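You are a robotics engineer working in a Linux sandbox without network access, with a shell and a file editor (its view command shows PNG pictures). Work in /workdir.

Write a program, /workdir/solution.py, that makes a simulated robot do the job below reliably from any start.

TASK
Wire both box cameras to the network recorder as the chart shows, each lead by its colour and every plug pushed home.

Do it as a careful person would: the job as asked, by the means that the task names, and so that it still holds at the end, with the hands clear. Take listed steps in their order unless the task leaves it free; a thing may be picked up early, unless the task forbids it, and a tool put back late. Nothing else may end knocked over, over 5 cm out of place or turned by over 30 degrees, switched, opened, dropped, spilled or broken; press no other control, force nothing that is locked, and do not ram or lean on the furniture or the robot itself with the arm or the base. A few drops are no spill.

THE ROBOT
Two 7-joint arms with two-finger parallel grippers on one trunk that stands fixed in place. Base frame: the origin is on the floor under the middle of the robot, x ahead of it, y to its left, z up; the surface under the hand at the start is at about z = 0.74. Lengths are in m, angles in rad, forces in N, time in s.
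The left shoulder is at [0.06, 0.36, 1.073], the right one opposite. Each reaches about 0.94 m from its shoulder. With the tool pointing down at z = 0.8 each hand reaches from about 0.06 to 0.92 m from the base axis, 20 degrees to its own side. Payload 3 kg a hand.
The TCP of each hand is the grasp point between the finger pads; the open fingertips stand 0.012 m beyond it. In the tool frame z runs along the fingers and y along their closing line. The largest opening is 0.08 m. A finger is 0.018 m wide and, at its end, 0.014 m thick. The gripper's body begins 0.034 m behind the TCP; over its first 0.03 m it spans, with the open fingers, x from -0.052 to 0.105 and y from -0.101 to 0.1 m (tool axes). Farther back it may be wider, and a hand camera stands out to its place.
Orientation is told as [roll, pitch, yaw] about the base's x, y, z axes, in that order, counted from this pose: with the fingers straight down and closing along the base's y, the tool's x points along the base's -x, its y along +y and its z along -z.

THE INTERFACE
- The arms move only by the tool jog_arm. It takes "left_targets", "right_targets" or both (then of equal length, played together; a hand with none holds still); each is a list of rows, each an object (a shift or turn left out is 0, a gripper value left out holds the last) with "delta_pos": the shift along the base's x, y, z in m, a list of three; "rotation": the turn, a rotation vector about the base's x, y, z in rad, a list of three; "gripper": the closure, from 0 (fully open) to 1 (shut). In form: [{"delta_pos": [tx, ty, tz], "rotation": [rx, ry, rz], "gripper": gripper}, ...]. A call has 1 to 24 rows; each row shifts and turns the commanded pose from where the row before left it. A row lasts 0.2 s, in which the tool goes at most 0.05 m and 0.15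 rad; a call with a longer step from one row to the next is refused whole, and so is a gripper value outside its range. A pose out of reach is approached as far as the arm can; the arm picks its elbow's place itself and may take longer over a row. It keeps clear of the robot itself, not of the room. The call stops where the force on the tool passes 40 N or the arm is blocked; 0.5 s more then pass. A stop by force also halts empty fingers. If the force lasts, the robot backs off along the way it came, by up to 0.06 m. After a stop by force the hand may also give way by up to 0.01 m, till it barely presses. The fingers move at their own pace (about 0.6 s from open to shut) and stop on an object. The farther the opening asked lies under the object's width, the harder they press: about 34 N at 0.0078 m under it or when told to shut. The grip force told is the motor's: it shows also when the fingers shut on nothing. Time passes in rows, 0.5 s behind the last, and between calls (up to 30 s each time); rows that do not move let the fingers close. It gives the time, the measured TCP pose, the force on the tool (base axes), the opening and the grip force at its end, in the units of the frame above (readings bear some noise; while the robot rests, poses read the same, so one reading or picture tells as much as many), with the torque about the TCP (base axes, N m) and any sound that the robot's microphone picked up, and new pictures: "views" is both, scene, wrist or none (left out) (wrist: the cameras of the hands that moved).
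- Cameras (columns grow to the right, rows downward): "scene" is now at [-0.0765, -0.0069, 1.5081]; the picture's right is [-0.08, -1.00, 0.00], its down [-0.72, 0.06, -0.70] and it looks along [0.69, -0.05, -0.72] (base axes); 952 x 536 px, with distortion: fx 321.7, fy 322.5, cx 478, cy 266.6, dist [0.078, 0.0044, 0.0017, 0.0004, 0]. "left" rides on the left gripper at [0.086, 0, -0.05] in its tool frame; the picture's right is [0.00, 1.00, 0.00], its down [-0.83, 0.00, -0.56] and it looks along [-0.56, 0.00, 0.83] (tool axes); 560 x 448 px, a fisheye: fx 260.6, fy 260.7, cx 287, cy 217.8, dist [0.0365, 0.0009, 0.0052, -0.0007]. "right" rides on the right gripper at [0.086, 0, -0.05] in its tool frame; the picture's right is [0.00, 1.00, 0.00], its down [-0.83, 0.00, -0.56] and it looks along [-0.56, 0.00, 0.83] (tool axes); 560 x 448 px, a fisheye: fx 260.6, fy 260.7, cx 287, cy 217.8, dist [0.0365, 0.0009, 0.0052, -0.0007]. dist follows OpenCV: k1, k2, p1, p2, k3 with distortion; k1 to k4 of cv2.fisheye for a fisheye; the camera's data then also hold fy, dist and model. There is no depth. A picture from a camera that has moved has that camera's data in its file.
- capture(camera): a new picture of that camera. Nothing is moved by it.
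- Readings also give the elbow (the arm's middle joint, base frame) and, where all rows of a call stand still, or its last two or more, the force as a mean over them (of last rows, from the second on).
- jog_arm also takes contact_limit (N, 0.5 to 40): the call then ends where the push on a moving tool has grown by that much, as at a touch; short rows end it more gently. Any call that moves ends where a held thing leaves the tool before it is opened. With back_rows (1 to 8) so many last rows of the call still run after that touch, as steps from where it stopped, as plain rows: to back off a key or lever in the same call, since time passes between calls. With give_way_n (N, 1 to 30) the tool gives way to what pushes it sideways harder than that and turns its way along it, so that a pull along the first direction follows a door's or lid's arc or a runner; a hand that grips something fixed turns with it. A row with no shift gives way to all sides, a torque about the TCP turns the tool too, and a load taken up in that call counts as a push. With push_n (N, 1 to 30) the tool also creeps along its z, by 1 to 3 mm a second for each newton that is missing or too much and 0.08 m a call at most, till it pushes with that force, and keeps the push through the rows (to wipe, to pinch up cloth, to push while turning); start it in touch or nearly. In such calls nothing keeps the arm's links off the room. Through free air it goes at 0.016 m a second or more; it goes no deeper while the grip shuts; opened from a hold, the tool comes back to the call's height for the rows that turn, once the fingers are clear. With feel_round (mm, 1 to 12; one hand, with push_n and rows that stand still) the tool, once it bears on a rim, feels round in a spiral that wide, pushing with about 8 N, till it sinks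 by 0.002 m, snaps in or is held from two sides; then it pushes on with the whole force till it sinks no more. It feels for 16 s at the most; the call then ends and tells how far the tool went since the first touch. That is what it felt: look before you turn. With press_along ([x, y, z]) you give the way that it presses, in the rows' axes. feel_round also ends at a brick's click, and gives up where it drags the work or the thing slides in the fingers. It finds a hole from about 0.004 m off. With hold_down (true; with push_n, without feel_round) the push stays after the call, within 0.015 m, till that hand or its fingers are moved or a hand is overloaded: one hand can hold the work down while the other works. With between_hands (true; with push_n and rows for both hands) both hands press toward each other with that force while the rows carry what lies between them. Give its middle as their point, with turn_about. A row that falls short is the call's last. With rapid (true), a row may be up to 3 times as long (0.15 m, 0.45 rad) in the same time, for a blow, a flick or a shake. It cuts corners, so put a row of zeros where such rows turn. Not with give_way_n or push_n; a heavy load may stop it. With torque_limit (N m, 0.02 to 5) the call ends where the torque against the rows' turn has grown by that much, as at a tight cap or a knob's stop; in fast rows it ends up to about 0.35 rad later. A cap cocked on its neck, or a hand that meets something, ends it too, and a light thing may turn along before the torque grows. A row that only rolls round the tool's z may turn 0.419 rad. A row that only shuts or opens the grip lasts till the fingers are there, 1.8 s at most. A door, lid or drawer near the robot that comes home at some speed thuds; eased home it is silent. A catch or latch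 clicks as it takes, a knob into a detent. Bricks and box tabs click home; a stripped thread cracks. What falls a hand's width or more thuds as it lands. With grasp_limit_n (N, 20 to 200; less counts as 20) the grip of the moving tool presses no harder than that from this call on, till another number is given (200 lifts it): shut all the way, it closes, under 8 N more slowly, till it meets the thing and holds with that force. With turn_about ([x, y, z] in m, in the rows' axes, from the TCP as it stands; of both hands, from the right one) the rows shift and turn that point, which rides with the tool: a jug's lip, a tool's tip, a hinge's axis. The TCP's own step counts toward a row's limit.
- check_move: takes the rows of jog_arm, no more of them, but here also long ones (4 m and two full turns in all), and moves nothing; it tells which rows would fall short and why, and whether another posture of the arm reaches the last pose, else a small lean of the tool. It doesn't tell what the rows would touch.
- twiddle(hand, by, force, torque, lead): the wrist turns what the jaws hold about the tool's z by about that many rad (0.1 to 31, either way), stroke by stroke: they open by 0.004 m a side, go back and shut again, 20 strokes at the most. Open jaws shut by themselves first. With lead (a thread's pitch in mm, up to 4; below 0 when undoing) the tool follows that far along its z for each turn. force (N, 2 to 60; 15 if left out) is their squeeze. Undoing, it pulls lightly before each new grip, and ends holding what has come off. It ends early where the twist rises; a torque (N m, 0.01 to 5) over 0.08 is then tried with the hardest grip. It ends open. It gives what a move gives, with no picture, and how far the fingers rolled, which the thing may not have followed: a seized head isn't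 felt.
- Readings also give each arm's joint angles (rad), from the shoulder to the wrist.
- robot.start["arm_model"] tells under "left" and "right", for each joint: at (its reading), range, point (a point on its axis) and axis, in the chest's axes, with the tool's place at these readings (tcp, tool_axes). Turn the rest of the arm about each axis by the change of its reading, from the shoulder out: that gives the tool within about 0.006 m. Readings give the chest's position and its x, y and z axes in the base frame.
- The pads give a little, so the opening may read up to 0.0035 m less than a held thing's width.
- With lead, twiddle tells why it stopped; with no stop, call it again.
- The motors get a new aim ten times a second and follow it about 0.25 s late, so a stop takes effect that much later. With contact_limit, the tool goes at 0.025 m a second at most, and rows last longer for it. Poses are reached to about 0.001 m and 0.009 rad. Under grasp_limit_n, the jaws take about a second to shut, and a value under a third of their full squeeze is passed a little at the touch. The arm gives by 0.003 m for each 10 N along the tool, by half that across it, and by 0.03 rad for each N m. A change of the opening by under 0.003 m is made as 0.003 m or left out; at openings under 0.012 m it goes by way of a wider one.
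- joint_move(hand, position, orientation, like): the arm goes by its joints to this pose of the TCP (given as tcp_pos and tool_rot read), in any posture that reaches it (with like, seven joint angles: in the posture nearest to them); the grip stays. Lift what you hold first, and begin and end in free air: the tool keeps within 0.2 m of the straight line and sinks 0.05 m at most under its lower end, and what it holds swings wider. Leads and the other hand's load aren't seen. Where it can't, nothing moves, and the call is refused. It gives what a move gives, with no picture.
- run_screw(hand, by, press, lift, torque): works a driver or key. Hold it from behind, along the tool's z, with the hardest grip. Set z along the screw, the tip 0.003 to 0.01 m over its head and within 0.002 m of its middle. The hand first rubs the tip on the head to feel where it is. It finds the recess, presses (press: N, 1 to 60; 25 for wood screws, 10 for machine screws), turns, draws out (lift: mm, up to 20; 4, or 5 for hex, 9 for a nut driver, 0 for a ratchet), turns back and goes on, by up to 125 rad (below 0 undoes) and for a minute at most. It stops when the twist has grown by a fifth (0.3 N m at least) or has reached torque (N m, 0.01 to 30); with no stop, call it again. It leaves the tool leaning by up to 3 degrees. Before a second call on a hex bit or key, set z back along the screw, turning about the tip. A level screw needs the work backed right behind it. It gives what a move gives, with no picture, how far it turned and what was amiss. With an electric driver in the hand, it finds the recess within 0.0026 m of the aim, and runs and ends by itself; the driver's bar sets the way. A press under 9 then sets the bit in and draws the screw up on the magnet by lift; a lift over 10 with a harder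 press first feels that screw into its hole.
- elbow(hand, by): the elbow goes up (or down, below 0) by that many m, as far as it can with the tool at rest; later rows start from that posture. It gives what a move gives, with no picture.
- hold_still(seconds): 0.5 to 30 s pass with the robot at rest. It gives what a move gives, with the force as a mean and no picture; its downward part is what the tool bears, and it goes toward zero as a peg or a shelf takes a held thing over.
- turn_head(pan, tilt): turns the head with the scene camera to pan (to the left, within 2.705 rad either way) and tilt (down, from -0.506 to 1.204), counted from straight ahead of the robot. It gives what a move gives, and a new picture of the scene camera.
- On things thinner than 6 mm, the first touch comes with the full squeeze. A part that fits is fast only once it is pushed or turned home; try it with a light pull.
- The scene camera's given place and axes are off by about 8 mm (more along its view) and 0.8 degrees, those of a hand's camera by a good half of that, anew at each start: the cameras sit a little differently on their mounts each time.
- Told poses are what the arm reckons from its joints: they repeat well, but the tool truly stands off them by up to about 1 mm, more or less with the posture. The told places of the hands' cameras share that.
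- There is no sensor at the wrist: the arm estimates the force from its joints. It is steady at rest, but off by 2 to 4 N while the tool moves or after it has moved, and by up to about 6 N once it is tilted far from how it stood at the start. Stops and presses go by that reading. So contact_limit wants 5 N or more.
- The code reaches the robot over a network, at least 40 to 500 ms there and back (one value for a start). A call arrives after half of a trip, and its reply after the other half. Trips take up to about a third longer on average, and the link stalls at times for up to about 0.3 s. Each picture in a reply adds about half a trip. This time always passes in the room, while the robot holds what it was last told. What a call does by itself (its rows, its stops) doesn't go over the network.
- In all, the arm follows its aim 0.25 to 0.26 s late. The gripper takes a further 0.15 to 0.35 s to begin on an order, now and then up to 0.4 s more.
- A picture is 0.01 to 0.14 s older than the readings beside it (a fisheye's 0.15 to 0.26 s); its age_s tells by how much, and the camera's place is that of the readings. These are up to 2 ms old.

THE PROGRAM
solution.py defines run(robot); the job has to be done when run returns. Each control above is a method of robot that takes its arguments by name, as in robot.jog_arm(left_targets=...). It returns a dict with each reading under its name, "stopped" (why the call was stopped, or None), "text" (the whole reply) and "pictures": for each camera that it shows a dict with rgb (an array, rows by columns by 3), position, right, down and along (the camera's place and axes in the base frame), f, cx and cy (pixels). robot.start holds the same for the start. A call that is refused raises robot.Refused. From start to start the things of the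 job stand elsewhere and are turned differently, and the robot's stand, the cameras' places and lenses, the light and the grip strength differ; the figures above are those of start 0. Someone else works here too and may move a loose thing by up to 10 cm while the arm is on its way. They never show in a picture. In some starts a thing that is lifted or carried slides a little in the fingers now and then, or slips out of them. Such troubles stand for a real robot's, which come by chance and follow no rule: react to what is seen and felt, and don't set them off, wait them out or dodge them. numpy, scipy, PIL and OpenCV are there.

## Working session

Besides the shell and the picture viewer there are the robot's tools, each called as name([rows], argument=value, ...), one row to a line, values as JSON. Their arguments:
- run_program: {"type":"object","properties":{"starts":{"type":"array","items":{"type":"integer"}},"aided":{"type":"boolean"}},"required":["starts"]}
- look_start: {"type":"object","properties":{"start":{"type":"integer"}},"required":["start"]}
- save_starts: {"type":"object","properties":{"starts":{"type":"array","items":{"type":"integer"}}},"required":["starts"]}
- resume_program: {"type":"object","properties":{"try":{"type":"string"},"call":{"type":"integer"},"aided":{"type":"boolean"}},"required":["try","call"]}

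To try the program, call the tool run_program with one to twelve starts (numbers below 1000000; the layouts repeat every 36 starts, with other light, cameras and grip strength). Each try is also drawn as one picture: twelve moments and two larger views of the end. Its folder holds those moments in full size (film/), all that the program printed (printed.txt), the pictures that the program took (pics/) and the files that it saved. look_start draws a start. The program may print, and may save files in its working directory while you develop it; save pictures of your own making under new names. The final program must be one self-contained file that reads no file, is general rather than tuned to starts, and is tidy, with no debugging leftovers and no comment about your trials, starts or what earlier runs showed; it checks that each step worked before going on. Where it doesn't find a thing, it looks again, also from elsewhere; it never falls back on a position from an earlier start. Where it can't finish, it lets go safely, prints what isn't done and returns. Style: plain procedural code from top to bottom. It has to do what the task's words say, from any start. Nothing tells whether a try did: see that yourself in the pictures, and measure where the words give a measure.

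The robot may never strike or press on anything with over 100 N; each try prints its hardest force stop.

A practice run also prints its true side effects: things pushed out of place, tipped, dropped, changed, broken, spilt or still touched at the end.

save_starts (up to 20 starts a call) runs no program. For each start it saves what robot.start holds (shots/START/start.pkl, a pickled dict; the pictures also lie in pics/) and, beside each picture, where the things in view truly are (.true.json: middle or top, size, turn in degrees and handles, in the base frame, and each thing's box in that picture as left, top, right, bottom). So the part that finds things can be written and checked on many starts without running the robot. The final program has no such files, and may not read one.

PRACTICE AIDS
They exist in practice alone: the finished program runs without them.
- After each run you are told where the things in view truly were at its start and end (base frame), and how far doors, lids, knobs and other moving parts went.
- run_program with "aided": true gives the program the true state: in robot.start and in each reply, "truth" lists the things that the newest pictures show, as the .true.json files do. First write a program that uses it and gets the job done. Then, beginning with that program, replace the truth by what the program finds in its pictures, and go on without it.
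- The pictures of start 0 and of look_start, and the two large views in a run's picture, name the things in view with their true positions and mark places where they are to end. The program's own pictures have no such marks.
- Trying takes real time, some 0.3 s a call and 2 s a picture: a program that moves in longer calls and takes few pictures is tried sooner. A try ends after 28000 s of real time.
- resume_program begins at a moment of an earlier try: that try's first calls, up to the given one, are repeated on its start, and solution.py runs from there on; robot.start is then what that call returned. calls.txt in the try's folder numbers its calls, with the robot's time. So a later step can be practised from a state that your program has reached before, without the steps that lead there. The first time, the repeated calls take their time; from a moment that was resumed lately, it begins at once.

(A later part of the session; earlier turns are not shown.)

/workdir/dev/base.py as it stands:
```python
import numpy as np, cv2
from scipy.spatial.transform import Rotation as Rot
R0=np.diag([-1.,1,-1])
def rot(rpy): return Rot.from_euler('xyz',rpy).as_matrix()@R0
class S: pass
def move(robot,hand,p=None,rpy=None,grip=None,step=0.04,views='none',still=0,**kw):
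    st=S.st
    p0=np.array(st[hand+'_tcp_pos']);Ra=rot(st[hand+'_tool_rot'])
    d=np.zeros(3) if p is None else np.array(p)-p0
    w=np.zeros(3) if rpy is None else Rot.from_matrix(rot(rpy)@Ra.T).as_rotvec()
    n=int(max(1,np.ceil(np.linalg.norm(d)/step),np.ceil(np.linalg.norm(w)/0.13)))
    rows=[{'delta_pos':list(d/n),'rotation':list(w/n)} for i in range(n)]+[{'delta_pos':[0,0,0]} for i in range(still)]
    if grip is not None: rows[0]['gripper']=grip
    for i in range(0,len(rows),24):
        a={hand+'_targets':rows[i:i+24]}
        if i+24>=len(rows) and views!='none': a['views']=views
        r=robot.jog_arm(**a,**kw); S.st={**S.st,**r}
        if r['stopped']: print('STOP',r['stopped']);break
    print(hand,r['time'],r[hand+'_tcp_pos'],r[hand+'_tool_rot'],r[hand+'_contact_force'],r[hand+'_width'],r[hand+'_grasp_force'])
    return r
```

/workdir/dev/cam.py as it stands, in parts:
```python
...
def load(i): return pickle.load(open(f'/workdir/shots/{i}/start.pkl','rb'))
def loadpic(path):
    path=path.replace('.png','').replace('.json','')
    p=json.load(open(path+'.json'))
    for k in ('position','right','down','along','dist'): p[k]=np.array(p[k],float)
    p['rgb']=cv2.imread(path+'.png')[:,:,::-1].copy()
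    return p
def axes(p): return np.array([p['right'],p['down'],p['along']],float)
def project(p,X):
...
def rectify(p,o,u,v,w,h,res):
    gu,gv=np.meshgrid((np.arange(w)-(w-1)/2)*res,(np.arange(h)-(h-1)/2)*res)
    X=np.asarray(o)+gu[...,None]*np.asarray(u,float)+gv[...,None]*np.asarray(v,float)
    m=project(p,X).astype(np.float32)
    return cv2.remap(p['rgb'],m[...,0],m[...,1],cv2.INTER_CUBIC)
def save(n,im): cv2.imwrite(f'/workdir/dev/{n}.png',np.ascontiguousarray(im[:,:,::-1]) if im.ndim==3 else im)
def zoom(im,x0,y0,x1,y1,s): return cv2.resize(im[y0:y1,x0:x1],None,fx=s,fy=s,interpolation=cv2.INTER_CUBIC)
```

View /workdir/dev/a.png

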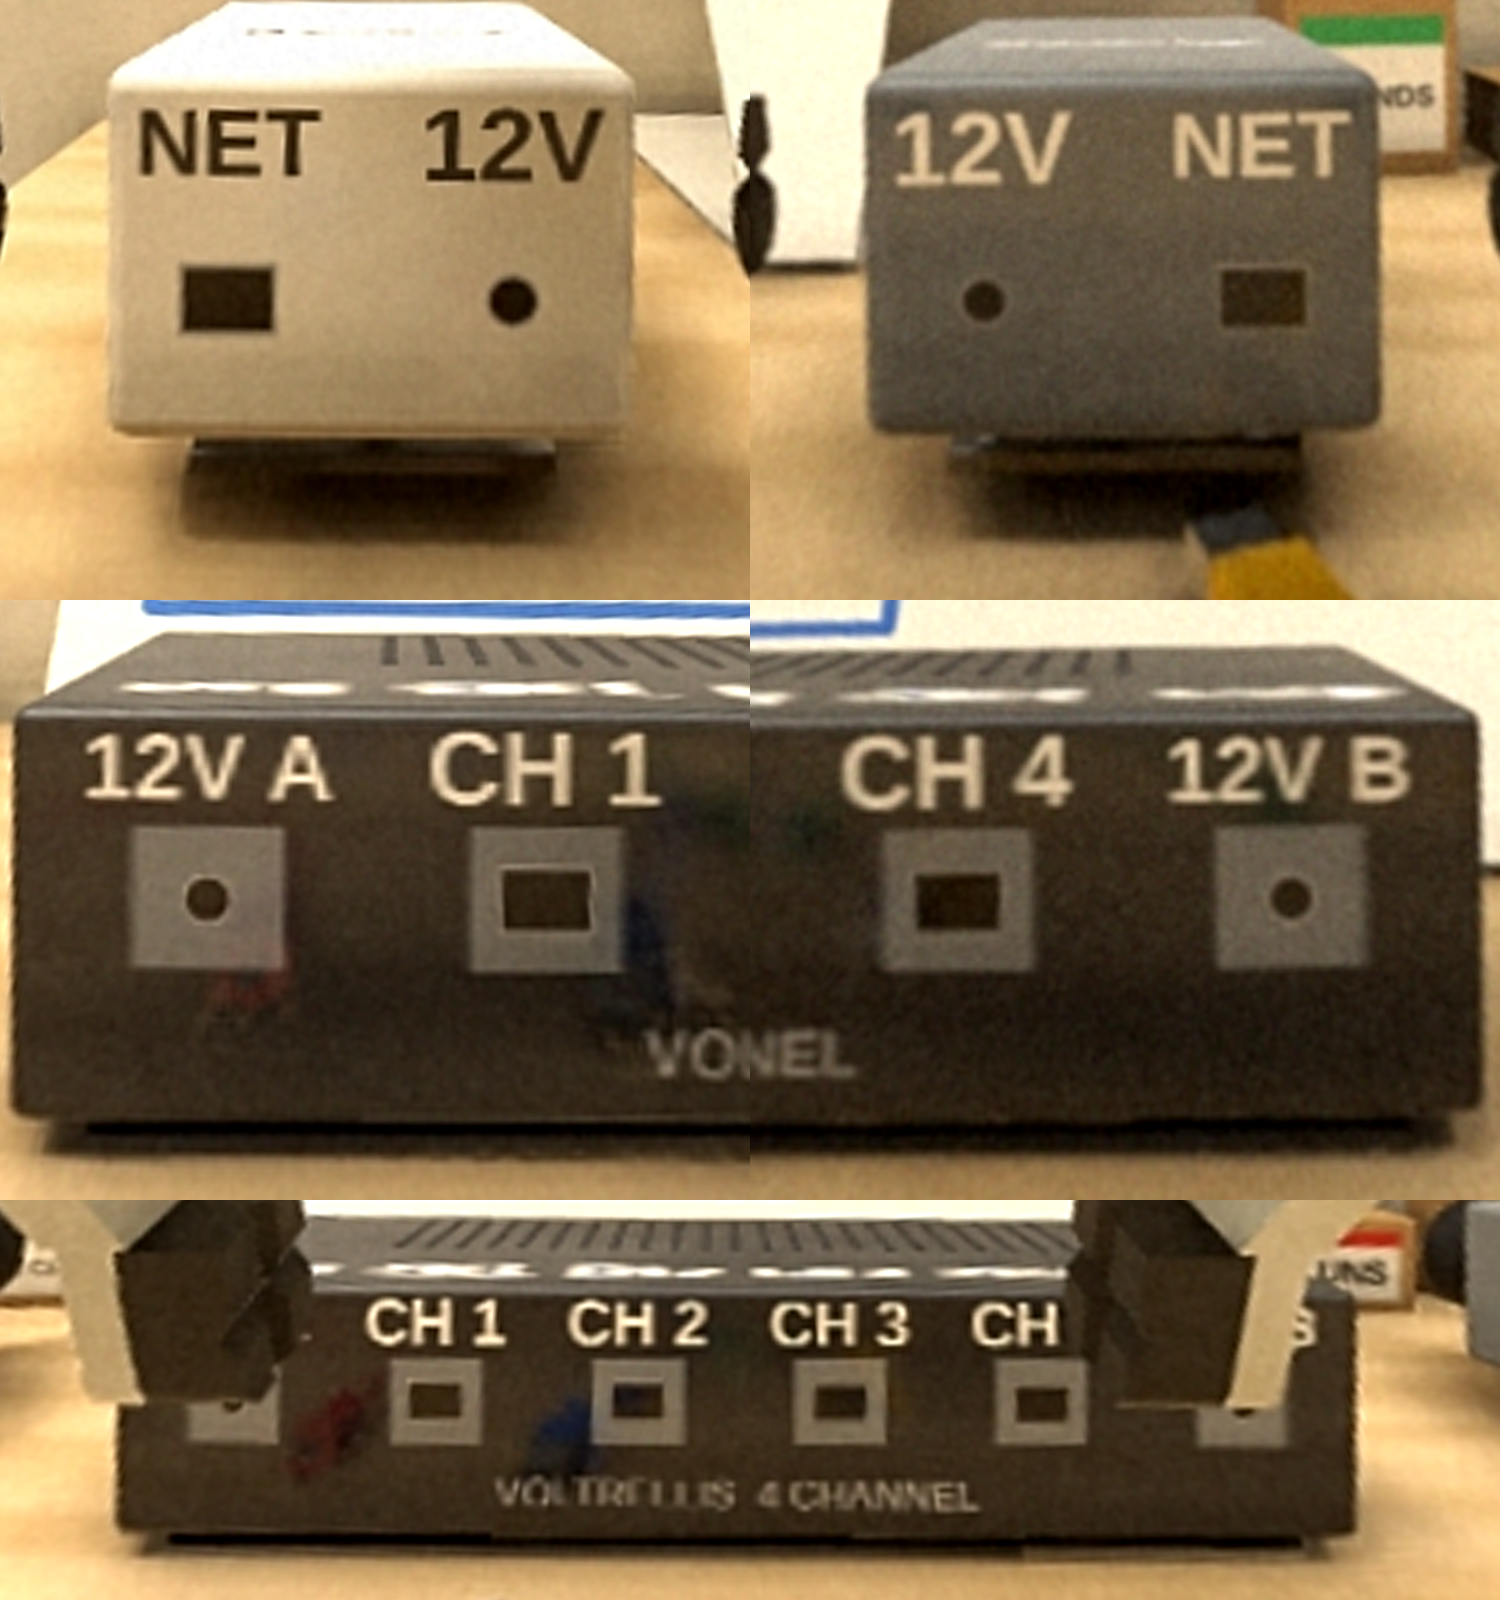

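```bash
cd /workdir/dev; cat > ba0.py <<'E'
from cam import *
from scipy.optimize import least_squares
from scipy.spatial.transform import Rotation as Rot
import pickle
pics=[(f.split('_')[-1][:-4],loadpic(f),f) for f in sorted(glob.glob('../runs/004_start0/pics/*t.png')+glob.glob('../runs/003_start0/pics/*t.png'))]
A0=np.array([[0,1,0],[-0.8280,0,-0.5607],[-0.5607,0,0.8280]]);A0/=np.linalg.norm(A0,axis=1)[:,None]
def corr(p,h):
    A=axes(p);Rt=A.T@A0   # tool axes
    q=dict(p);q['position']=p['position']+Rt@h[:3]
    B=(Rt@Rot.from_rotvec(h[3:]).as_matrix()@A0.T).T
    q['right'],q['down'],q['along']=B;return q
kinds='npp'+'nnnn'+'ppn'
ys=[0.3347,0.2925,0.139,0.0887,0.038,-0.013,-0.064,-0.114,-0.268,-0.310]
X=np.array([[0.78,y,0.781] for y in ys])
H={'left':np.array([0,0,-0.003,0,0,0.]),'right':np.array([0,0,0.003,0,0,0.])}
res=0.0002
def tmpl(k):
    g=(np.arange(101*4)-(101*4-1)/2)*res/4;u,v=np.meshgrid(g,g)
    t=1.0-((abs(u)<0.0065)&(abs(v)<0.0045) if k=='n' else np.hypot(u,v)<0.0033)
    return cv2.GaussianBlur(cv2.resize(t,(101,101),interpolation=cv2.INTER_AREA),(0,0),1.5)[8:-8,3:-3].astype(np.float32)
for it,rng in enumerate((30,20,12,12)):
    obs=[]
    for hand,p,f in pics:
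        q=corr(p,H[hand])
        for j in range(10):
            d=X[j]-q['position'];D=np.linalg.norm(d)
            if D>0.28 or d[0]/D<0.55: continue
            uv=project(q,X[j])
            if not(15<uv[0]<545 and 15<uv[1]<410) or np.hypot(*(uv-[287,218]))>280: continue
            T=tmpl(kinds[j])
            im=rectify(q,X[j],[0,-1,0],[0,0,-1],T.shape[1]+2*rng,T.shape[0]+2*rng,res).mean(2).astype(np.float32)
            m=cv2.matchTemplate(im,T,cv2.TM_CCOEFF_NORMED);_,s,_,(a,b)=cv2.minMaxLoc(m)
            if s<0.85 or min(a,b)==0 or max(a,b)==2*rng: continue
            sp=lambda l,c,r:0.5*(l-r)/(l-2*c+r)
            a2=a+sp(*m[b,a-1:a+2])-rng;b2=b+sp(*m[b-1:b+2,a])-rng
            obs.append((hand,p,j,project(q,X[j]+[0,-a2*res,-b2*res]),f))
    def fun(x):
        h={'left':x[:6],'right':x[6:12]};Y=x[12:].reshape(-1,3)
        return np.concatenate([project(corr(p,h[hand]),Y[j])-uv for hand,p,j,uv,f in obs]+[x[:12]/0.02])
    r=least_squares(fun,np.r_[H['left'],H['right'],X.ravel()],loss='soft_l1',f_scale=0.5,x_scale=0.001)
    H={'left':r.x[:6],'right':r.x[6:12]};X=r.x[12:].reshape(-1,3)
    print(len(obs),np.sqrt(np.mean(r.fun**2)),np.median(abs(r.fun)))
np.set_printoptions(precision=2,suppress=True)
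print({k:v*1000 for k,v in H.items()});print(X*1000);print(np.diff(X[:,1])*1000)
pickle.dump((H,X),open('ba0.pkl','wb'))
e=r.fun[:-12].reshape(-1,2)
for f in sorted(set(o[4] for o in obs)):
    k=[i for i,o in enumerate(obs) if o[4]==f];print(f[-28:],len(k),e[k].mean(0),e[k].std(0))
E
python3 ba0.py
```

```text
144 0.3758107211503948 0.19180479425907038
145 0.3824214730268031 0.19308165501081476
145 0.38222671016210363 0.19274750525681839
145 0.3822139086854666 0.19285884373999806
{'left': array([ 2.45, -1.61, -0.11,  8.29, -7.81,  2.62]), 'right': array([ 1.17,  0.37,  4.65, -6.76, -3.41,  5.43])}
[[ 776.77  331.94  779.64]
 [ 776.42  289.96  779.75]
 [ 776.58  136.12  779.61]
 [ 776.51   85.96  779.73]
 [ 776.64   36.12  779.64]
 [ 776.96  -13.73  779.56]
 [ 777.    -63.72  779.51]
 [ 776.96 -113.62  779.79]
 [ 777.19 -267.65  779.92]
 [ 777.57 -309.62  779.85]]
[ -41.99 -153.83  -50.17  -49.84  -49.85  -49.99  -49.9  -154.03  -41.98]
003_start0/pics/001_left.png 2 [ 0.14 -0.11] [0.01 0.08]
003_start0/pics/002_left.png 3 [-0.08 -0.83] [0.05 0.1 ]
003_start0/pics/003_left.png 1 [-0.01 -0.2 ] [0. 0.]
003_start0/pics/005_left.png 2 [-0.86 -0.3 ] [0.09 0.15]
003_start0/pics/006_left.png 4 [-0.77  0.14] [0.27 0.11]
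003_start0/pics/007_left.png 3 [ 0.07 -1.14] [0.23 0.11]
003_start0/pics/009_left.png 4 [0.07 0.27] [0.18 0.17]
003_start0/pics/010_left.png 4 [-0.06  0.08] [0.19 0.11]
003_start0/pics/014_left.png 2 [0.08 0.44] [0.02 0.07]
003_start0/pics/018_left.png 1 [-0.39  0.43] [0. 0.]
003_start0/pics/020_left.png 2 [ 0.09 -0.16] [0.   0.07]
03_start0/pics/022_right.png 2 [ 0.06 -0.34] [0.04 0.05]
03_start0/pics/023_right.png 3 [-0.11 -0.28] [0.11 0.04]
03_start0/pics/025_right.png 2 [-0.07 -0.39] [0.06 0.01]
03_start0/pics/026_right.png 2 [-0.37 -0.97] [0.19 0.05]
03_start0/pics/027_right.png 3 [-0.4  -0.41] [0.31 0.06]
03_start0/pics/029_right.png 4 [0.06 0.84] [0.79 0.06]
03_start0/pics/030_right.png 5 [0.3  1.15] [0.31 0.22]
004_start0/pics/013_left.png 3 [-0.08 -0.44] [0.07 0.08]
004_start0/pics/014_left.png 3 [-0.    0.25] [0.04 0.11]
004_start0/pics/015_left.png 3 [0.06 0.06] [0.16 0.03]
004_start0/pics/017_left.png 2 [0.02 0.42] [0.14 0.09]
004_start0/pics/018_left.png 3 [-0.25 -0.75] [0.08 0.09]
004_start0/pics/020_left.png 3 [0.11 0.19] [0.2  0.08]
004_start0/pics/021_left.png 2 [ 0.18 -0.11] [0.05 0.1 ]
004_start0/pics/023_left.png 2 [0.26 0.02] [0.09 0.07]
004_start0/pics/024_left.png 3 [0.17 0.02] [0.14 0.05]
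004_start0/pics/026_left.png 6 [0.26 0.19] [0.19 0.11]
004_start0/pics/027_left.png 5 [-0.38 -0.17] [0.06 0.2 ]
004_start0/pics/029_left.png 4 [0.32 0.32] [0.17 0.21]
004_start0/pics/030_left.png 3 [-0.1 -0.1] [0.19 0.08]
004_start0/pics/032_left.png 5 [ 0.02 -0.07] [0.26 0.17]
004_start0/pics/033_left.png 4 [0.3  0.42] [0.2  0.08]
04_start0/pics/047_right.png 3 [ 0.01 -0.03] [0.12 0.07]
04_start0/pics/048_right.png 3 [0.01 0.39] [0.17 0.13]
04_start0/pics/049_right.png 2 [-0.28  0.06] [0.02 0.06]
04_start0/pics/051_right.png 2 [-0.09  0.27] [0.04 0.07]
04_start0/pics/052_right.png 3 [0.15 0.23] [0.21 0.14]
04_start0/pics/054_right.png 3 [-0.18 -0.09] [0.1  0.04]
04_start0/pics/055_right.png 2 [0.1  0.12] [0.05 0.09]
04_start0/pics/057_right.png 2 [ 0.1 -0.1] [0.02 0.02]
04_start0/pics/058_right.png 3 [ 0.24 -0.29] [0.05 0.1 ]
04_start0/pics/059_right.png 6 [-0.04 -0.06] [0.15 0.13]
04_start0/pics/061_right.png 4 [-0.02  0.25] [0.1  0.11]
04_start0/pics/062_right.png 4 [ 0.05 -0.15] [0.07 0.22]
04_start0/pics/063_right.png 3 [ 0.24 -0.08] [0.12 0.12]
04_start0/pics/065_right.png 5 [-0.02 -0.31] [0.16 0.3 ]
```

```bash
cd /workdir/dev; cat >> cam.py <<'E'
from scipy.spatial.transform import Rotation as Rot
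A0=np.array([[0,1,0],[-0.8280,0,-0.5607],[-0.5607,0,0.8280]]);A0/=np.linalg.norm(A0,axis=1)[:,None]
def corr(p,h):
    A=axes(p);Rt=A.T@A0
    q=dict(p);q['position']=p['position']+Rt@h[:3]
    B=(Rt@Rot.from_rotvec(h[3:]).as_matrix()@A0.T).T
    q['right'],q['down'],q['along']=B;q['Rt']=Rt;q['tcp']=p['position']-Rt@[0.086,0,-0.05];return q
def grid(im,res,step=0.005):
    im=im.copy();h,w=im.shape[:2];o=im.copy()
    for k in range(-30,31):
        x=int(round((w-1)/2+k*step/res));y=int(round((h-1)/2+k*step/res))
        c=(0,255,255) if k else (255,0,255)
        cv2.line(o,(x,0),(x,h),c,1);cv2.line(o,(0,y),(w,y),c,1)
    return cv2.addWeighted(im,0.7,o,0.3,0)
E
python3 - <<'E'
from cam import *
H,X=pickle.load(open('ba0.pkl','rb'))
P=lambda n,r='003':corr(loadpic(f'../runs/{r}_start0/pics/{n}.png'),H[n.split('_')[1]])
print(axes(loadpic('../runs/003_start0/pics/000_left.png')))
res=0.0001
def top(p,c,yaw,z):
    a=np.array([np.cos(yaw),np.sin(yaw),0]);b=np.array([-a[1],a[0],0])
    return grid(rectify(p,[c[0],c[1],z],a,-b,750,300,res),res)
def side(p,c,yaw,off):
    a=np.array([np.cos(yaw),np.sin(yaw),0]);b=np.array([-a[1],a[0],0])
    return grid(rectify(p,np.array([c[0],c[1],0.7465])+off*b,a,[0,0,-1],750,300,res),res)
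B=([0.627,0.33],np.radians(19));R=([0.702,0.291],np.radians(2))
rows=[[top(P('010_left'),*B,0.753),top(P('005_left'),*R,0.753)],
[top(P('011_left'),*B,0.753),top(P('005_left'),*R,0.7465)],
[top(P('011_left'),*B,0.7505),top(P('019_left'),*R,0.7465)],
[side(P('019_left'),*B,-0.0075),side(P('019_left'),*R,-0.0065)],
[side(P('019_left'),*B,0),top(P('018_left'),*B,0.7465)]]
save('a',np.vstack([np.hstack(r) for r in rows]))
E
```

```text
[[ 1.600e-03  1.000e+00  7.000e-04]
 [ 8.275e-01 -1.800e-03  5.614e-01]
 [ 5.614e-01 -4.000e-04 -8.275e-01]]
```

View /workdir/dev/a.png

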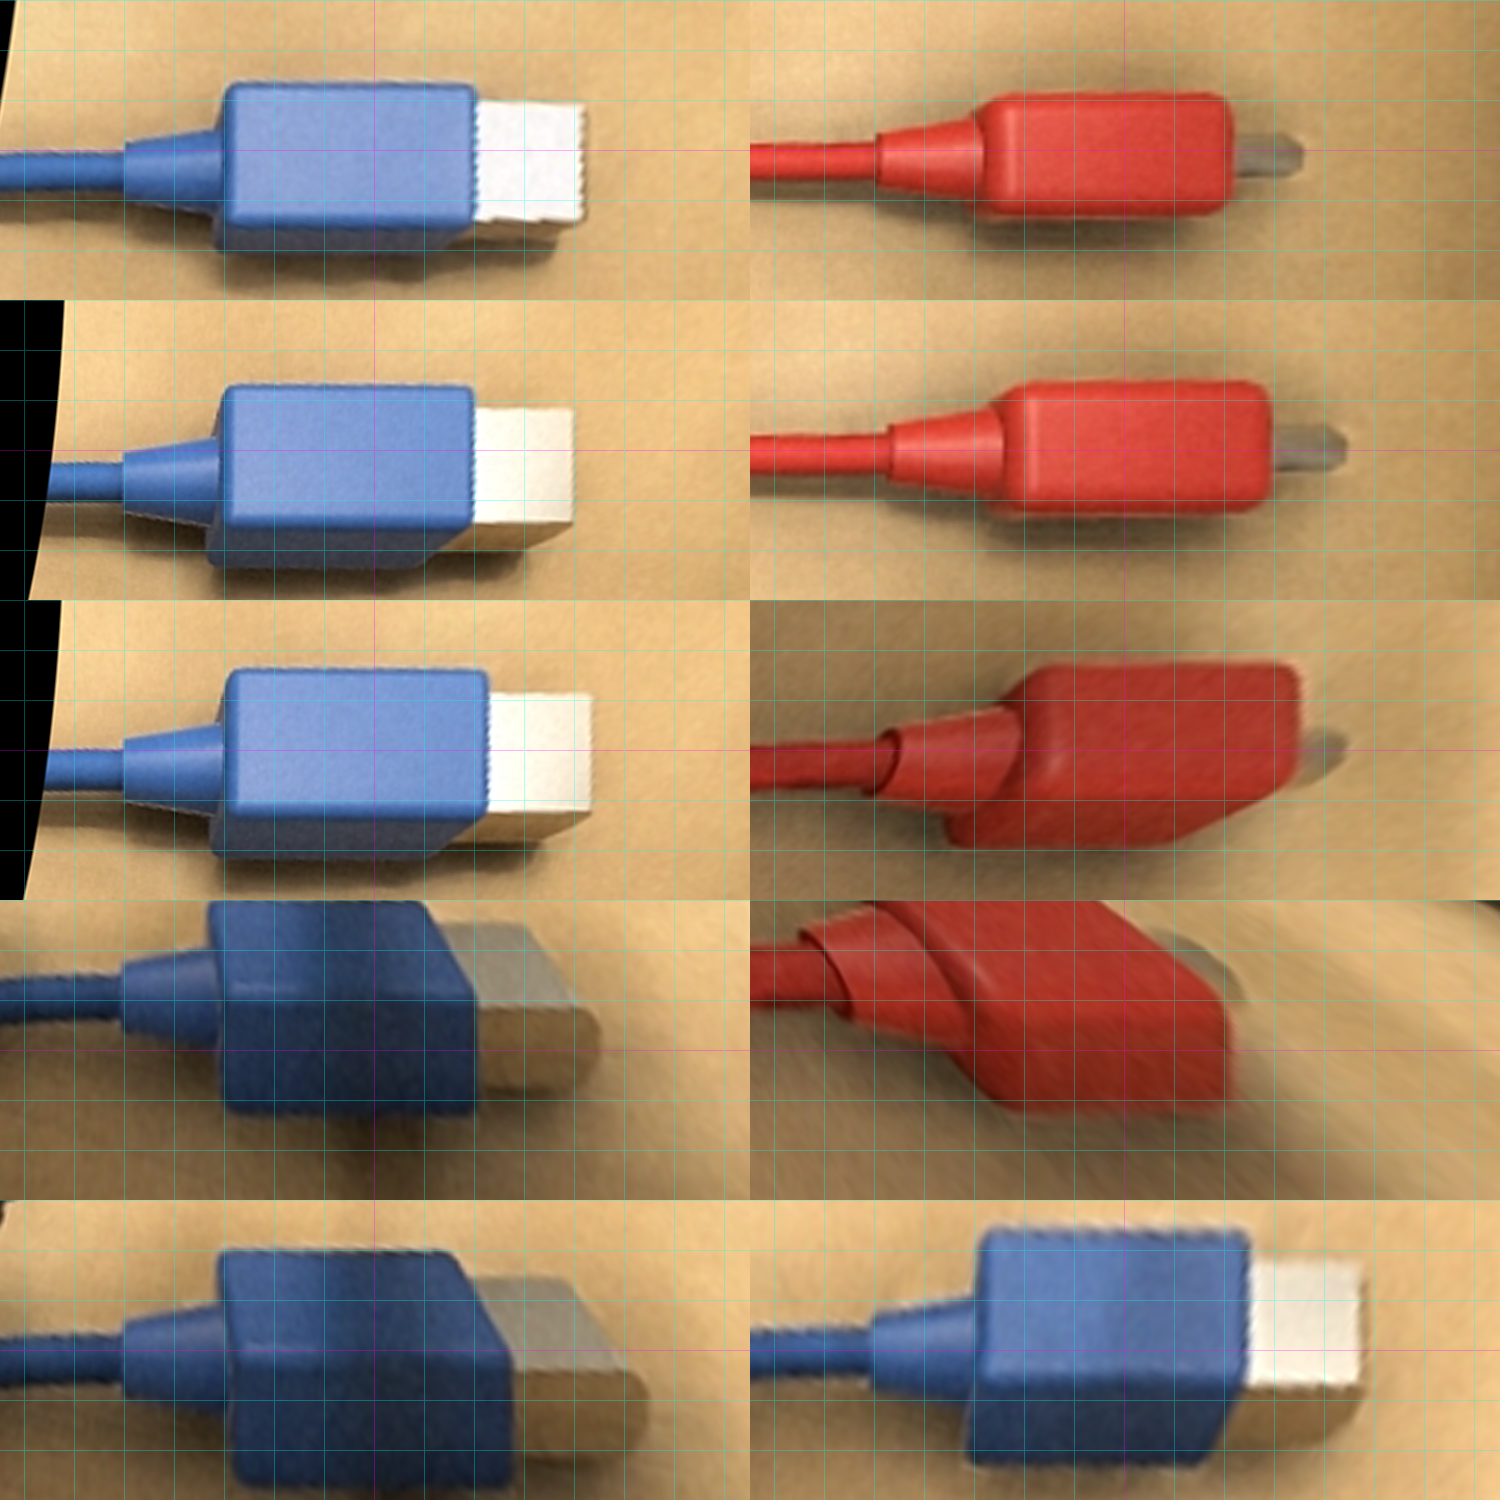

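```bash
cd /workdir; cat dev/base.py > solution.py; cat >> solution.py <<'E'
def show(r,h='left',full=False):
    S.st={**S.st,**r}
    print('  ',r['time'],r[h+'_tcp_pos'],r[h+'_tool_rot'],r[h+'_contact_force'],r[h+'_moment'],r[h+'_width'],r[h+'_grasp_force'],r['stopped'],{k:v for k,v in r.items() if not k.startswith(('left','right','chest','head')) and k not in('pictures','text','truth','time','stopped')})
    if full: print(r['text'])
def tr(r,name):
    for t in r.get('truth',[]):
        if name in t['name'] and 'plug' in t['name']: print('     truth',{k:v for k,v in t.items() if k not in('box','size')})
def pick(robot,c,yaw,tilt):
    a=np.array([np.cos(yaw),np.sin(yaw),0]);z=0.74+0.012*np.cos(tilt)+0.009*np.sin(tilt)+0.0015
    p=np.array([c[0],c[1],z])-0.005*a
    move(robot,'left',p+[0,0,0.04],[0,-tilt,yaw],grip=0.6,views='wrist',still=2)
    move(robot,'left',p,[0,-tilt,yaw],step=0.015,still=2,views='wrist')
    r=move(robot,'left',grip=1.0,still=2,views='wrist')
    r=move(robot,'left',p+[0,0,0.035],[0,-tilt,yaw],step=0.015,still=2,views='wrist')
    return z-0.7463
def run(robot):
    S.st=robot.start
    tilt=0.2
    dz=pick(robot,(0.702,0.291),np.radians(2),tilt)
    s=np.array([0.7765,0.290,0.780+dz])
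    r=move(robot,'left',s-[0.058,0,0],[0,-tilt,0],step=0.02,still=3,views='wrist');tr(r,'red')
    move(robot,'left',s-[0.032,0,0],[0,-tilt,0],step=0.02,still=3)
    r=move(robot,'left',s-[0.032,0,0],[0,-tilt,0],step=0.02,still=3,views='wrist');tr(r,'red')
    for i in range(14):
        r=robot.jog_arm(left_targets=[{'delta_pos':[0.0015,0,0]}],contact_limit=30);show(r,full=i==13)
        if r['stopped']:break
    r=robot.capture(camera='left');tr(r,'red')
    r=robot.jog_arm(left_targets=[{'delta_pos':[-0.0015,0,0]}]*3);show(r)
    r=robot.jog_arm(left_targets=[{'delta_pos':[-0.0015,0,0]}]);show(r)
    r=move(robot,'left',grip=0.65,still=3,views='wrist');tr(r,'red')
    r=move(robot,'left',s+[-0.02,0,0.06],still=2,views='wrist');tr(r,'red')
    dz=pick(robot,(0.718,0.06),np.radians(19),tilt)
    s=np.array([0.777,-0.0138,0.780+dz])
    r=move(robot,'left',s-[0.06,0,0],[0,-tilt,0],step=0.02,still=3,views='wrist');tr(r,'blue')
    move(robot,'left',s-[0.034,0,0],[0,-tilt,0],step=0.02,still=3)
    r=move(robot,'left',s-[0.034,0,0],[0,-tilt,0],step=0.02,still=3,views='wrist');tr(r,'blue')
    r=robot.jog_arm(left_targets=[{'delta_pos':[0.002,0,0]}]*15,contact_limit=25,views='wrist');show(r,full=True);tr(r,'blue')
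    r=robot.jog_arm(left_targets=[{'delta_pos':[-0.0015,0,0]}]*3);show(r)
    r=robot.jog_arm(left_targets=[{'delta_pos':[-0.0015,0,0]}]);show(r)
    r=robot.jog_arm(left_targets=[{'delta_pos':[-0.0015,0,0]}]);show(r)
    r=move(robot,'left',grip=0.65,still=3,views='wrist');tr(r,'blue')
    r=move(robot,'left',s+[-0.02,0,0.06],still=2,views='wrist');tr(r,'blue')
    move(robot,'left',[0.55,0.16,0.90],[0,0,0],grip=0)
    move(robot,'right',[0.55,-0.14,0.93],[0,-0.6,1.57],views='wrist',still=2)
    move(robot,'left',[0.55,0.16,0.90],[0,0,-1.2],still=2)
    robot.capture(camera='right')
E
```

```text
(no output)
```

run_program(starts=[0], aided=true)

```text
start 0: the program ran to its end; ended at 74 s after 43 calls; force stops 0; side effects: none; picture: runs/005_start0/film.png
truly, at the start (base frame, m): blue network lead middle [0.552, 0.155, 0.742]; blue network plug middle [0.627, 0.33, 0.746], turned -71.0 degrees; blue network plug middle [0.718, 0.06, 0.746], turned -71.0 degrees; red power lead middle [0.624, 0.21, 0.743]; red power plug middle [0.702, 0.291, 0.746], turned -88.0 degrees; red power plug middle [0.709, 0.136, 0.746], turned -87.0 degrees; yellow network lead middle [0.588, -0.212, 0.742]; yellow network plug middle [0.751, -0.31, 0.746], turned -72.0 degrees; yellow network plug middle [0.667, -0.037, 0.746], turned -74.0 degrees; green power lead middle [0.525, -0.047, 0.744]; green power plug middle [0.585, -0.14, 0.747], turned -103.0 degrees; green power plug middle [0.623, 0.007, 0.746], turned -104.0 degrees; sensor block middle [0.588, -0.469, 0.75], turned -98.0 degrees; sensor cradle middle [0.678, -0.469, 0.749], turned -80.0 degrees; camera board middle [0.778, -0.474, 0.756], turned -90.0 degrees
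truly, at the end (base frame, m): blue network lead middle [0.584, 0.135, 0.75]; blue network plug middle [0.627, 0.33, 0.746], turned -70.0 degrees; blue network plug middle [0.763, -0.013, 0.78], turned -90.0 degrees; red power lead middle [0.659, 0.224, 0.755]; red power plug middle [0.765, 0.29, 0.78], turned -90.0 degrees; red power plug middle [0.709, 0.137, 0.746], turned -94.0 degrees; yellow network lead middle [0.588, -0.212, 0.742]; yellow network plug middle [0.751, -0.31, 0.746], turned -72.0 degrees; yellow network plug middle [0.667, -0.037, 0.746], turned -74.0 degrees; green power lead middle [0.525, -0.047, 0.744]; green power plug middle [0.585, -0.14, 0.747], turned -103.0 degrees; green power plug middle [0.623, 0.007, 0.746], turned -104.0 degrees; sensor block middle [0.588, -0.469, 0.75], turned -98.0 degrees; sensor cradle middle [0.678, -0.469, 0.749], turned -80.0 degrees; camera board middle [0.778, -0.474, 0.756], turned -90.0 degrees
0.7886]
left_tool_rot: [0.004, -0.194, 0.0]
left_contact_force: [-3.9, 1.4, 1.3]
left_moment: [-0.28, -0.14, -0.05]
left_width: 0.0141
left_grasp_force: 33.9
left_joint angles: [0.522, 1.094, -0.026, 1.126, -0.106, 0.756, 0.585]
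left_elbow: [0.3369, 0.2031, 1.1441]
right_tcp_pos: [0.5647, -0.2622, 1.0745]
right_tool_rot: [0.0, 0.0, 0.002]
right_contact_force: [1.1, 1.2, -1.0]
right_moment: [-0.07, 0.15, -0.06]
right_width: 0.0799
right_grasp_force: 0.1
right_joint angles: [0.106, -0.099, 0.082, 2.176, 0.01, 1.065, 0.182]
right_elbow: [0.1088, -0.348, 1.3959]
left joints allow a turn about the tool's z of: [4.538, -1.745]
chest position: [-0.0001, 0.0, 1.073]
chest axes: [[1.0, 0.0, 0.0002], [0.0, 1.0, 0.0], [-0.0002, 0.0, 1.0]]
head pan, tilt: [-0.079, 0.803]
heard: snap
stopped in row 14 (left hand): the force on the tool changed by as much as was asked; the commanded pose now lies on the row's line, as far along as the tool got
     truth {'name': 'blue network plug', 'centre': [0.627, 0.33, 0.746], 'yaw': -70.0, 'tilt': 90, 'foot_top_z': [0.74, 0.753]}
     truth {'name': 'blue network plug', 'centre': [0.766, -0.014, 0.78], 'yaw': -90.0, 'tilt': 90, 'foot_top_z': [0.773, 0.787]}
   55.8 [0.7605, -0.0141, 0.7885] [-0.002, -0.199, -0.003] [9.2, -2.3, -1.4] [-0.34, -0.14, -0.15] 0.0141 33.1 None {}
   56.8 [0.7593, -0.014, 0.7886] [-0.002, -0.199, -0.003] [10.2, -3.0, -1.7] [-0.25, -0.03, -0.14] 0.0141 34.1 None {}
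   57.9 [0.758, -0.014, 0.7886] [-0.002, -0.201, -0.003] [10.2, -2.8, -1.3] [-0.26, -0.02, -0.12] 0.0141 33.9 None {}
left 60.4 [0.7578, -0.014, 0.7886] [-0.002, -0.201, -0.003] [1.4, 0.9, 0.8] 0.0281 0.1
     truth {'name': 'blue network plug', 'centre': [0.627, 0.33, 0.746], 'yaw': -70.0, 'tilt': 90, 'foot_top_z': [0.74, 0.753]}
     truth {'name': 'blue network plug', 'centre': [0.763, -0.013, 0.78], 'yaw': -90.0, 'tilt': 90, 'foot_top_z': [0.773, 0.787]}
left 62.2 [0.7539, -0.0135, 0.849] [-0.002, -0.201, -0.003] [-1.1, 0.9, 1.2] 0.0281 0.1
     truth {'name': 'blue network plug', 'centre': [0.627, 0.33, 0.746], 'yaw': -70.0, 'tilt': 90, 'foot_top_z': [0.74, 0.753]}
     truth {'name': 'blue network plug', 'centre': [0.763, -0.013, 0.78], 'yaw': -90.0, 'tilt': 90, 'foot_top_z': [0.773, 0.787]}
left 65.4 [0.5512, 0.1589, 0.9001] [0.0, 0.005, 0.004] [0.1, 0.6, 0.2] 0.0799 0.1
right 69.3 [0.5506, -0.1401, 0.9298] [0.0, -0.6, 1.567] [-1.5, 1.7, -1.0] 0.0799 0.1
left 73.4 [0.5491, 0.1611, 0.8997] [0.004, 0.0, -1.197] [-0.2, 0.4, 1.3] 0.0799 0.1
```

```bash
cd /workdir; cat runs/005*/printed.txt | grep -v "^right_\|^chest\|^head" | cut -c1-260
```

```text
left 2.9 [0.6968, 0.29, 0.7943] [0.0, -0.203, 0.033] [0.2, 0.2, 1.1] 0.0318 0.0
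left 4.8 [0.6969, 0.2913, 0.755] [0.0, -0.203, 0.033] [0.7, -0.5, 1.4] 0.0318 0.1
left 6.9 [0.6969, 0.2914, 0.755] [0.002, -0.194, 0.033] [-0.4, -0.9, 0.8] 0.0122 34.3
left 8.9 [0.6974, 0.2902, 0.7904] [0.0, -0.202, 0.033] [-0.5, 0.2, 1.9] 0.0122 34.2
left 10.8 [0.7182, 0.2907, 0.7887] [0.0, -0.201, 0.009] [-0.7, -0.8, 0.9] 0.0122 34.5
     truth {'name': 'red power plug', 'centre': [0.723, 0.292, 0.781], 'yaw': -89.0, 'tilt': 91, 'foot_top_z': [0.774, 0.787]}
     truth {'name': 'red power plug', 'centre': [0.709, 0.136, 0.746], 'yaw': -87.0, 'tilt': 90, 'foot_top_z': [0.74, 0.753]}
left 12.8 [0.7447, 0.29, 0.7888] [0.002, -0.201, 0.0] [1.0, 0.1, 0.2] 0.0122 34.6
left 14.4 [0.7448, 0.29, 0.7888] [0.0, -0.201, 0.0] [1.1, 0.1, 0.2] 0.0122 33.8
     truth {'name': 'red power plug', 'centre': [0.75, 0.291, 0.781], 'yaw': -90.0, 'tilt': 91, 'foot_top_z': [0.774, 0.788]}
     truth {'name': 'red power plug', 'centre': [0.709, 0.136, 0.746], 'yaw': -90.0, 'tilt': 90, 'foot_top_z': [0.74, 0.753]}
   15.6 [0.7457, 0.2898, 0.7888] [0.0, -0.201, 0.0] [1.2, 1.0, 0.8] [-0.16, -0.01, -0.02] 0.0122 33.9 None {}
   16.6 [0.7468, 0.2897, 0.7889] [0.0, -0.201, 0.0] [0.9, 0.8, -0.3] [-0.14, -0.06, -0.03] 0.0122 33.4 None {}
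   17.6 [0.7487, 0.2897, 0.789] [0.0, -0.201, 0.0] [0.1, 0.5, 0.3] [-0.16, -0.13, -0.06] 0.0122 34.3 None {}
   18.6 [0.7503, 0.2897, 0.789] [0.0, -0.201, 0.0] [-0.3, 0.5, 1.0] [-0.12, -0.16, -0.08] 0.0122 34.3 None {}
   19.6 [0.7506, 0.2893, 0.7881] [0.002, -0.199, 0.0] [-2.0, -0.2, -0.5] [-0.1, -0.12, -0.08] 0.0122 33.9 None {}
   20.6 [0.7521, 0.2894, 0.7878] [0.002, -0.197, 0.0] [-4.0, 0.5, -1.2] [-0.17, -0.05, -0.03] 0.0122 34.1 None {}
   21.6 [0.753, 0.2894, 0.788] [0.0, -0.195, 0.0] [-6.6, 0.4, -0.2] [-0.16, -0.05, -0.07] 0.0122 34.5 None {}
   22.9 [0.754, 0.2894, 0.788] [0.0, -0.195, -0.002] [-6.8, -1.4, 0.7] [-0.12, -0.01, -0.1] 0.0122 33.5 None {}
   23.9 [0.7547, 0.2894, 0.788] [0.0, -0.193, -0.002] [-10.3, -1.2, 2.3] [-0.13, 0.01, -0.12] 0.0122 33.4 None {}
   24.9 [0.7552, 0.2893, 0.788] [0.002, -0.193, -0.002] [-13.8, -0.6, 2.8] [-0.15, -0.02, -0.12] 0.0122 34.2 None {}
   25.9 [0.7557, 0.2893, 0.788] [0.002, -0.192, -0.002] [-15.3, 0.2, 4.1] [-0.25, 0.03, -0.13] 0.0122 34.4 None {}
   26.9 [0.7598, 0.2894, 0.7879] [0.0, -0.195, 0.0] [-6.2, 0.1, 2.0] [-0.22, 0.17, -0.02] 0.0122 34.1 None {'heard': 'snap'}
   27.9 [0.76, 0.2894, 0.788] [0.002, -0.192, -0.002] [-12.4, 0.2, 3.5] [-0.22, 0.2, -0.04] 0.0122 34.1 None {}
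   28.9 [0.76, 0.2894, 0.788] [0.002, -0.19, -0.002] [-16.9, 0.6, 6.5] [-0.22, 0.21, -0.03] 0.0122 33.7 None {}
time: 28.9
left_tcp_pos: [0.76, 0.2894, 0.788]
left_tool_rot: [0.002, -0.19, -0.002]
left_contact_force: [-16.9, 0.6, 6.5]
left_moment: [-0.22, 0.21, -0.03]
left_width: 0.0122
left_grasp_force: 33.7
left_joint angles: [0.093, 0.799, 0.009, 1.705, -0.059, 0.449, 0.148]
left_elbow: [0.3431, 0.3331, 1.234]
left joints allow a turn about the tool's z of: [4.363, -2.443]
     truth {'name': 'red power plug', 'centre': [0.765, 0.29, 0.78], 'yaw': -90.0, 'tilt': 90, 'foot_top_z': [0.773, 0.787]}
     truth {'name': 'red power plug', 'centre': [0.709, 0.137, 0.746], 'yaw': -93.0, 'tilt': 90, 'foot_top_z': [0.74, 0.753]}
   30.9 [0.7599, 0.2894, 0.7879] [0.002, -0.197, 0.0] [-3.2, 1.0, 2.9] [-0.25, 0.19, -0.05] 0.0122 33.4 None {}
   31.9 [0.7599, 0.2894, 0.7879] [0.0, -0.197, 0.0] [1.4, 0.7, -0.2] [-0.23, 0.19, -0.04] 0.0122 33.9 None {}
left 33.9 [0.7592, 0.2899, 0.7884] [0.0, -0.197, -0.009] [1.3, 1.7, 1.7] 0.0281 0.1
     truth {'name': 'red power plug', 'centre': [0.765, 0.29, 0.78], 'yaw': -90.0, 'tilt': 91, 'foot_top_z': [0.773, 0.787]}
     truth {'name': 'red power plug', 'centre': [0.709, 0.137, 0.746], 'yaw': -94.0, 'tilt': 90, 'foot_top_z': [0.74, 0.753]}
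left 35.7 [0.7563, 0.2898, 0.849] [0.0, -0.197, -0.009] [0.7, 0.3, 1.8] 0.0281 0.0
     truth {'name': 'red power plug', 'centre': [0.765, 0.29, 0.78], 'yaw': -90.0, 'tilt': 91, 'foot_top_z': [0.773, 0.787]}
     truth {'name': 'red power plug', 'centre': [0.709, 0.137, 0.746], 'yaw': -94.0, 'tilt': 90, 'foot_top_z': [0.74, 0.753]}
left 38.5 [0.7143, 0.0581, 0.795] [-0.002, -0.201, 0.335] [-0.1, 0.2, 0.8] 0.0322 0.1
left 40.4 [0.7134, 0.0583, 0.7554] [-0.002, -0.201, 0.335] [1.0, -0.9, 2.5] 0.0322 0.1
left 42.5 [0.7134, 0.0583, 0.7555] [-0.002, -0.201, 0.335] [1.0, -1.0, 2.3] 0.0141 34.2
left 44.5 [0.713, 0.0585, 0.7891] [-0.002, -0.201, 0.335] [-1.1, -0.8, 0.3] 0.0141 33.9
left 46.9 [0.7167, -0.0136, 0.789] [-0.002, -0.195, 0.0] [1.6, -0.9, 1.0] 0.0141 34.0
     truth {'name': 'blue network plug', 'centre': [0.627, 0.33, 0.746], 'yaw': -71.0, 'tilt': 90, 'foot_top_z': [0.74, 0.753]}
     truth {'name': 'blue network plug', 'centre': [0.722, -0.013, 0.78], 'yaw': -90.0, 'tilt': 90, 'foot_top_z': [0.774, 0.787]}
left 48.9 [0.7428, -0.0143, 0.7891] [0.007, -0.206, -0.004] [0.1, -0.7, 1.0] 0.0141 34.0
left 50.4 [0.7434, -0.0137, 0.789] [0.0, -0.195, -0.002] [0.5, 0.9, 0.4] 0.0141 34.2
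     truth {'name': 'blue network plug', 'centre': [0.627, 0.33, 0.746], 'yaw': -71.0, 'tilt': 90, 'foot_top_z': [0.74, 0.753]}
     truth {'name': 'blue network plug', 'centre': [0.748, -0.013, 0.78], 'yaw': -90.0, 'tilt': 90, 'foot_top_z': [0.774, 0.787]}
   54.3 [0.7615, -0.0146, 0.7886] [0.004, -0.194, 0.0] [-3.9, 1.4, 1.3] [-0.28, -0.14, -0.05] 0.0141 33.9 stopped in row 14 (left hand): the force on the tool changed by as much as was asked; the commanded pose now lies on the row's line, as far along as the t
time: 54.3
left_tcp_pos: [0.7615, -0.0146, 0.7886]
left_tool_rot: [0.004, -0.194, 0.0]
left_contact_force: [-3.9, 1.4, 1.3]
left_moment: [-0.28, -0.14, -0.05]
left_width: 0.0141
left_grasp_force: 33.9
left_joint angles: [0.522, 1.094, -0.026, 1.126, -0.106, 0.756, 0.585]
left_elbow: [0.3369, 0.2031, 1.1441]
left joints allow a turn about the tool's z of: [4.538, -1.745]
heard: snap
stopped in row 14 (left hand): the force on the tool changed by as much as was asked; the commanded pose now lies on the row's line, as far along as the tool got
     truth {'name': 'blue network plug', 'centre': [0.627, 0.33, 0.746], 'yaw': -70.0, 'tilt': 90, 'foot_top_z': [0.74, 0.753]}
     truth {'name': 'blue network plug', 'centre': [0.766, -0.014, 0.78], 'yaw': -90.0, 'tilt': 90, 'foot_top_z': [0.773, 0.787]}
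   55.8 [0.7605, -0.0141, 0.7885] [-0.002, -0.199, -0.003] [9.2, -2.3, -1.4] [-0.34, -0.14, -0.15] 0.0141 33.1 None {}
   56.8 [0.7593, -0.014, 0.7886] [-0.002, -0.199, -0.003] [10.2, -3.0, -1.7] [-0.25, -0.03, -0.14] 0.0141 34.1 None {}
   57.9 [0.758, -0.014, 0.7886] [-0.002, -0.201, -0.003] [10.2, -2.8, -1.3] [-0.26, -0.02, -0.12] 0.0141 33.9 None {}
left 60.4 [0.7578, -0.014, 0.7886] [-0.002, -0.201, -0.003] [1.4, 0.9, 0.8] 0.0281 0.1
     truth {'name': 'blue network plug', 'centre': [0.627, 0.33, 0.746], 'yaw': -70.0, 'tilt': 90, 'foot_top_z': [0.74, 0.753]}
     truth {'name': 'blue network plug', 'centre': [0.763, -0.013, 0.78], 'yaw': -90.0, 'tilt': 90, 'foot_top_z': [0.773, 0.787]}
left 62.2 [0.7539, -0.0135, 0.849] [-0.002, -0.201, -0.003] [-1.1, 0.9, 1.2] 0.0281 0.1
     truth {'name': 'blue network plug', 'centre': [0.627, 0.33, 0.746], 'yaw': -70.0, 'tilt': 90, 'foot_top_z': [0.74, 0.753]}
     truth {'name': 'blue network plug', 'centre': [0.763, -0.013, 0.78], 'yaw': -90.0, 'tilt': 90, 'foot_top_z': [0.773, 0.787]}
left 65.4 [0.5512, 0.1589, 0.9001] [0.0, 0.005, 0.004] [0.1, 0.6, 0.2] 0.0799 0.1
right 69.3 [0.5506, -0.1401, 0.9298] [0.0, -0.6, 1.567] [-1.5, 1.7, -1.0] 0.0799 0.1
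left 73.4 [0.5491, 0.1611, 0.8997] [0.004, 0.0, -1.197] [-0.2, 0.4, 1.3] 0.0799 0.1
```

```bash
cd /workdir/dev; python3 - <<'E'
from cam import *
fs=sorted(glob.glob('../runs/005_start0/pics/*left.png'))[1:]
print([os.path.basename(f) for f in fs])
ims=[]
for f in fs:
    im=zoom(loadpic(f)['rgb'][::-1,::-1].copy(),180,40,370,230,2.0); cv2.putText(im,os.path.basename(f),(5,20),0,0.6,(255,0,0),2); ims.append(im)
while len(ims)%4: ims.append(ims[0]*0)
save('a',np.vstack([np.hstack(ims[r*4:r*4+4]) for r in range(len(ims)//4)][:4]))
fs=sorted(glob.glob('../runs/005_start0/pics/*right.png'))[1:]
save('b',np.hstack([zoom(loadpic(f)['rgb'][::-1,::-1].copy(),0,0,560,448,1.4) for f in fs]))
E
```

```text
['001_left.png', '002_left.png', '003_left.png', '005_left.png', '006_left.png', '009_left.png', '027_left.png', '030_left.png', '031_left.png', '033_left.png', '034_left.png', '035_left.png', '037_left.png', '038_left.png', '041_left.png', '042_left.png', '047_left.png', '049_left.png']
```

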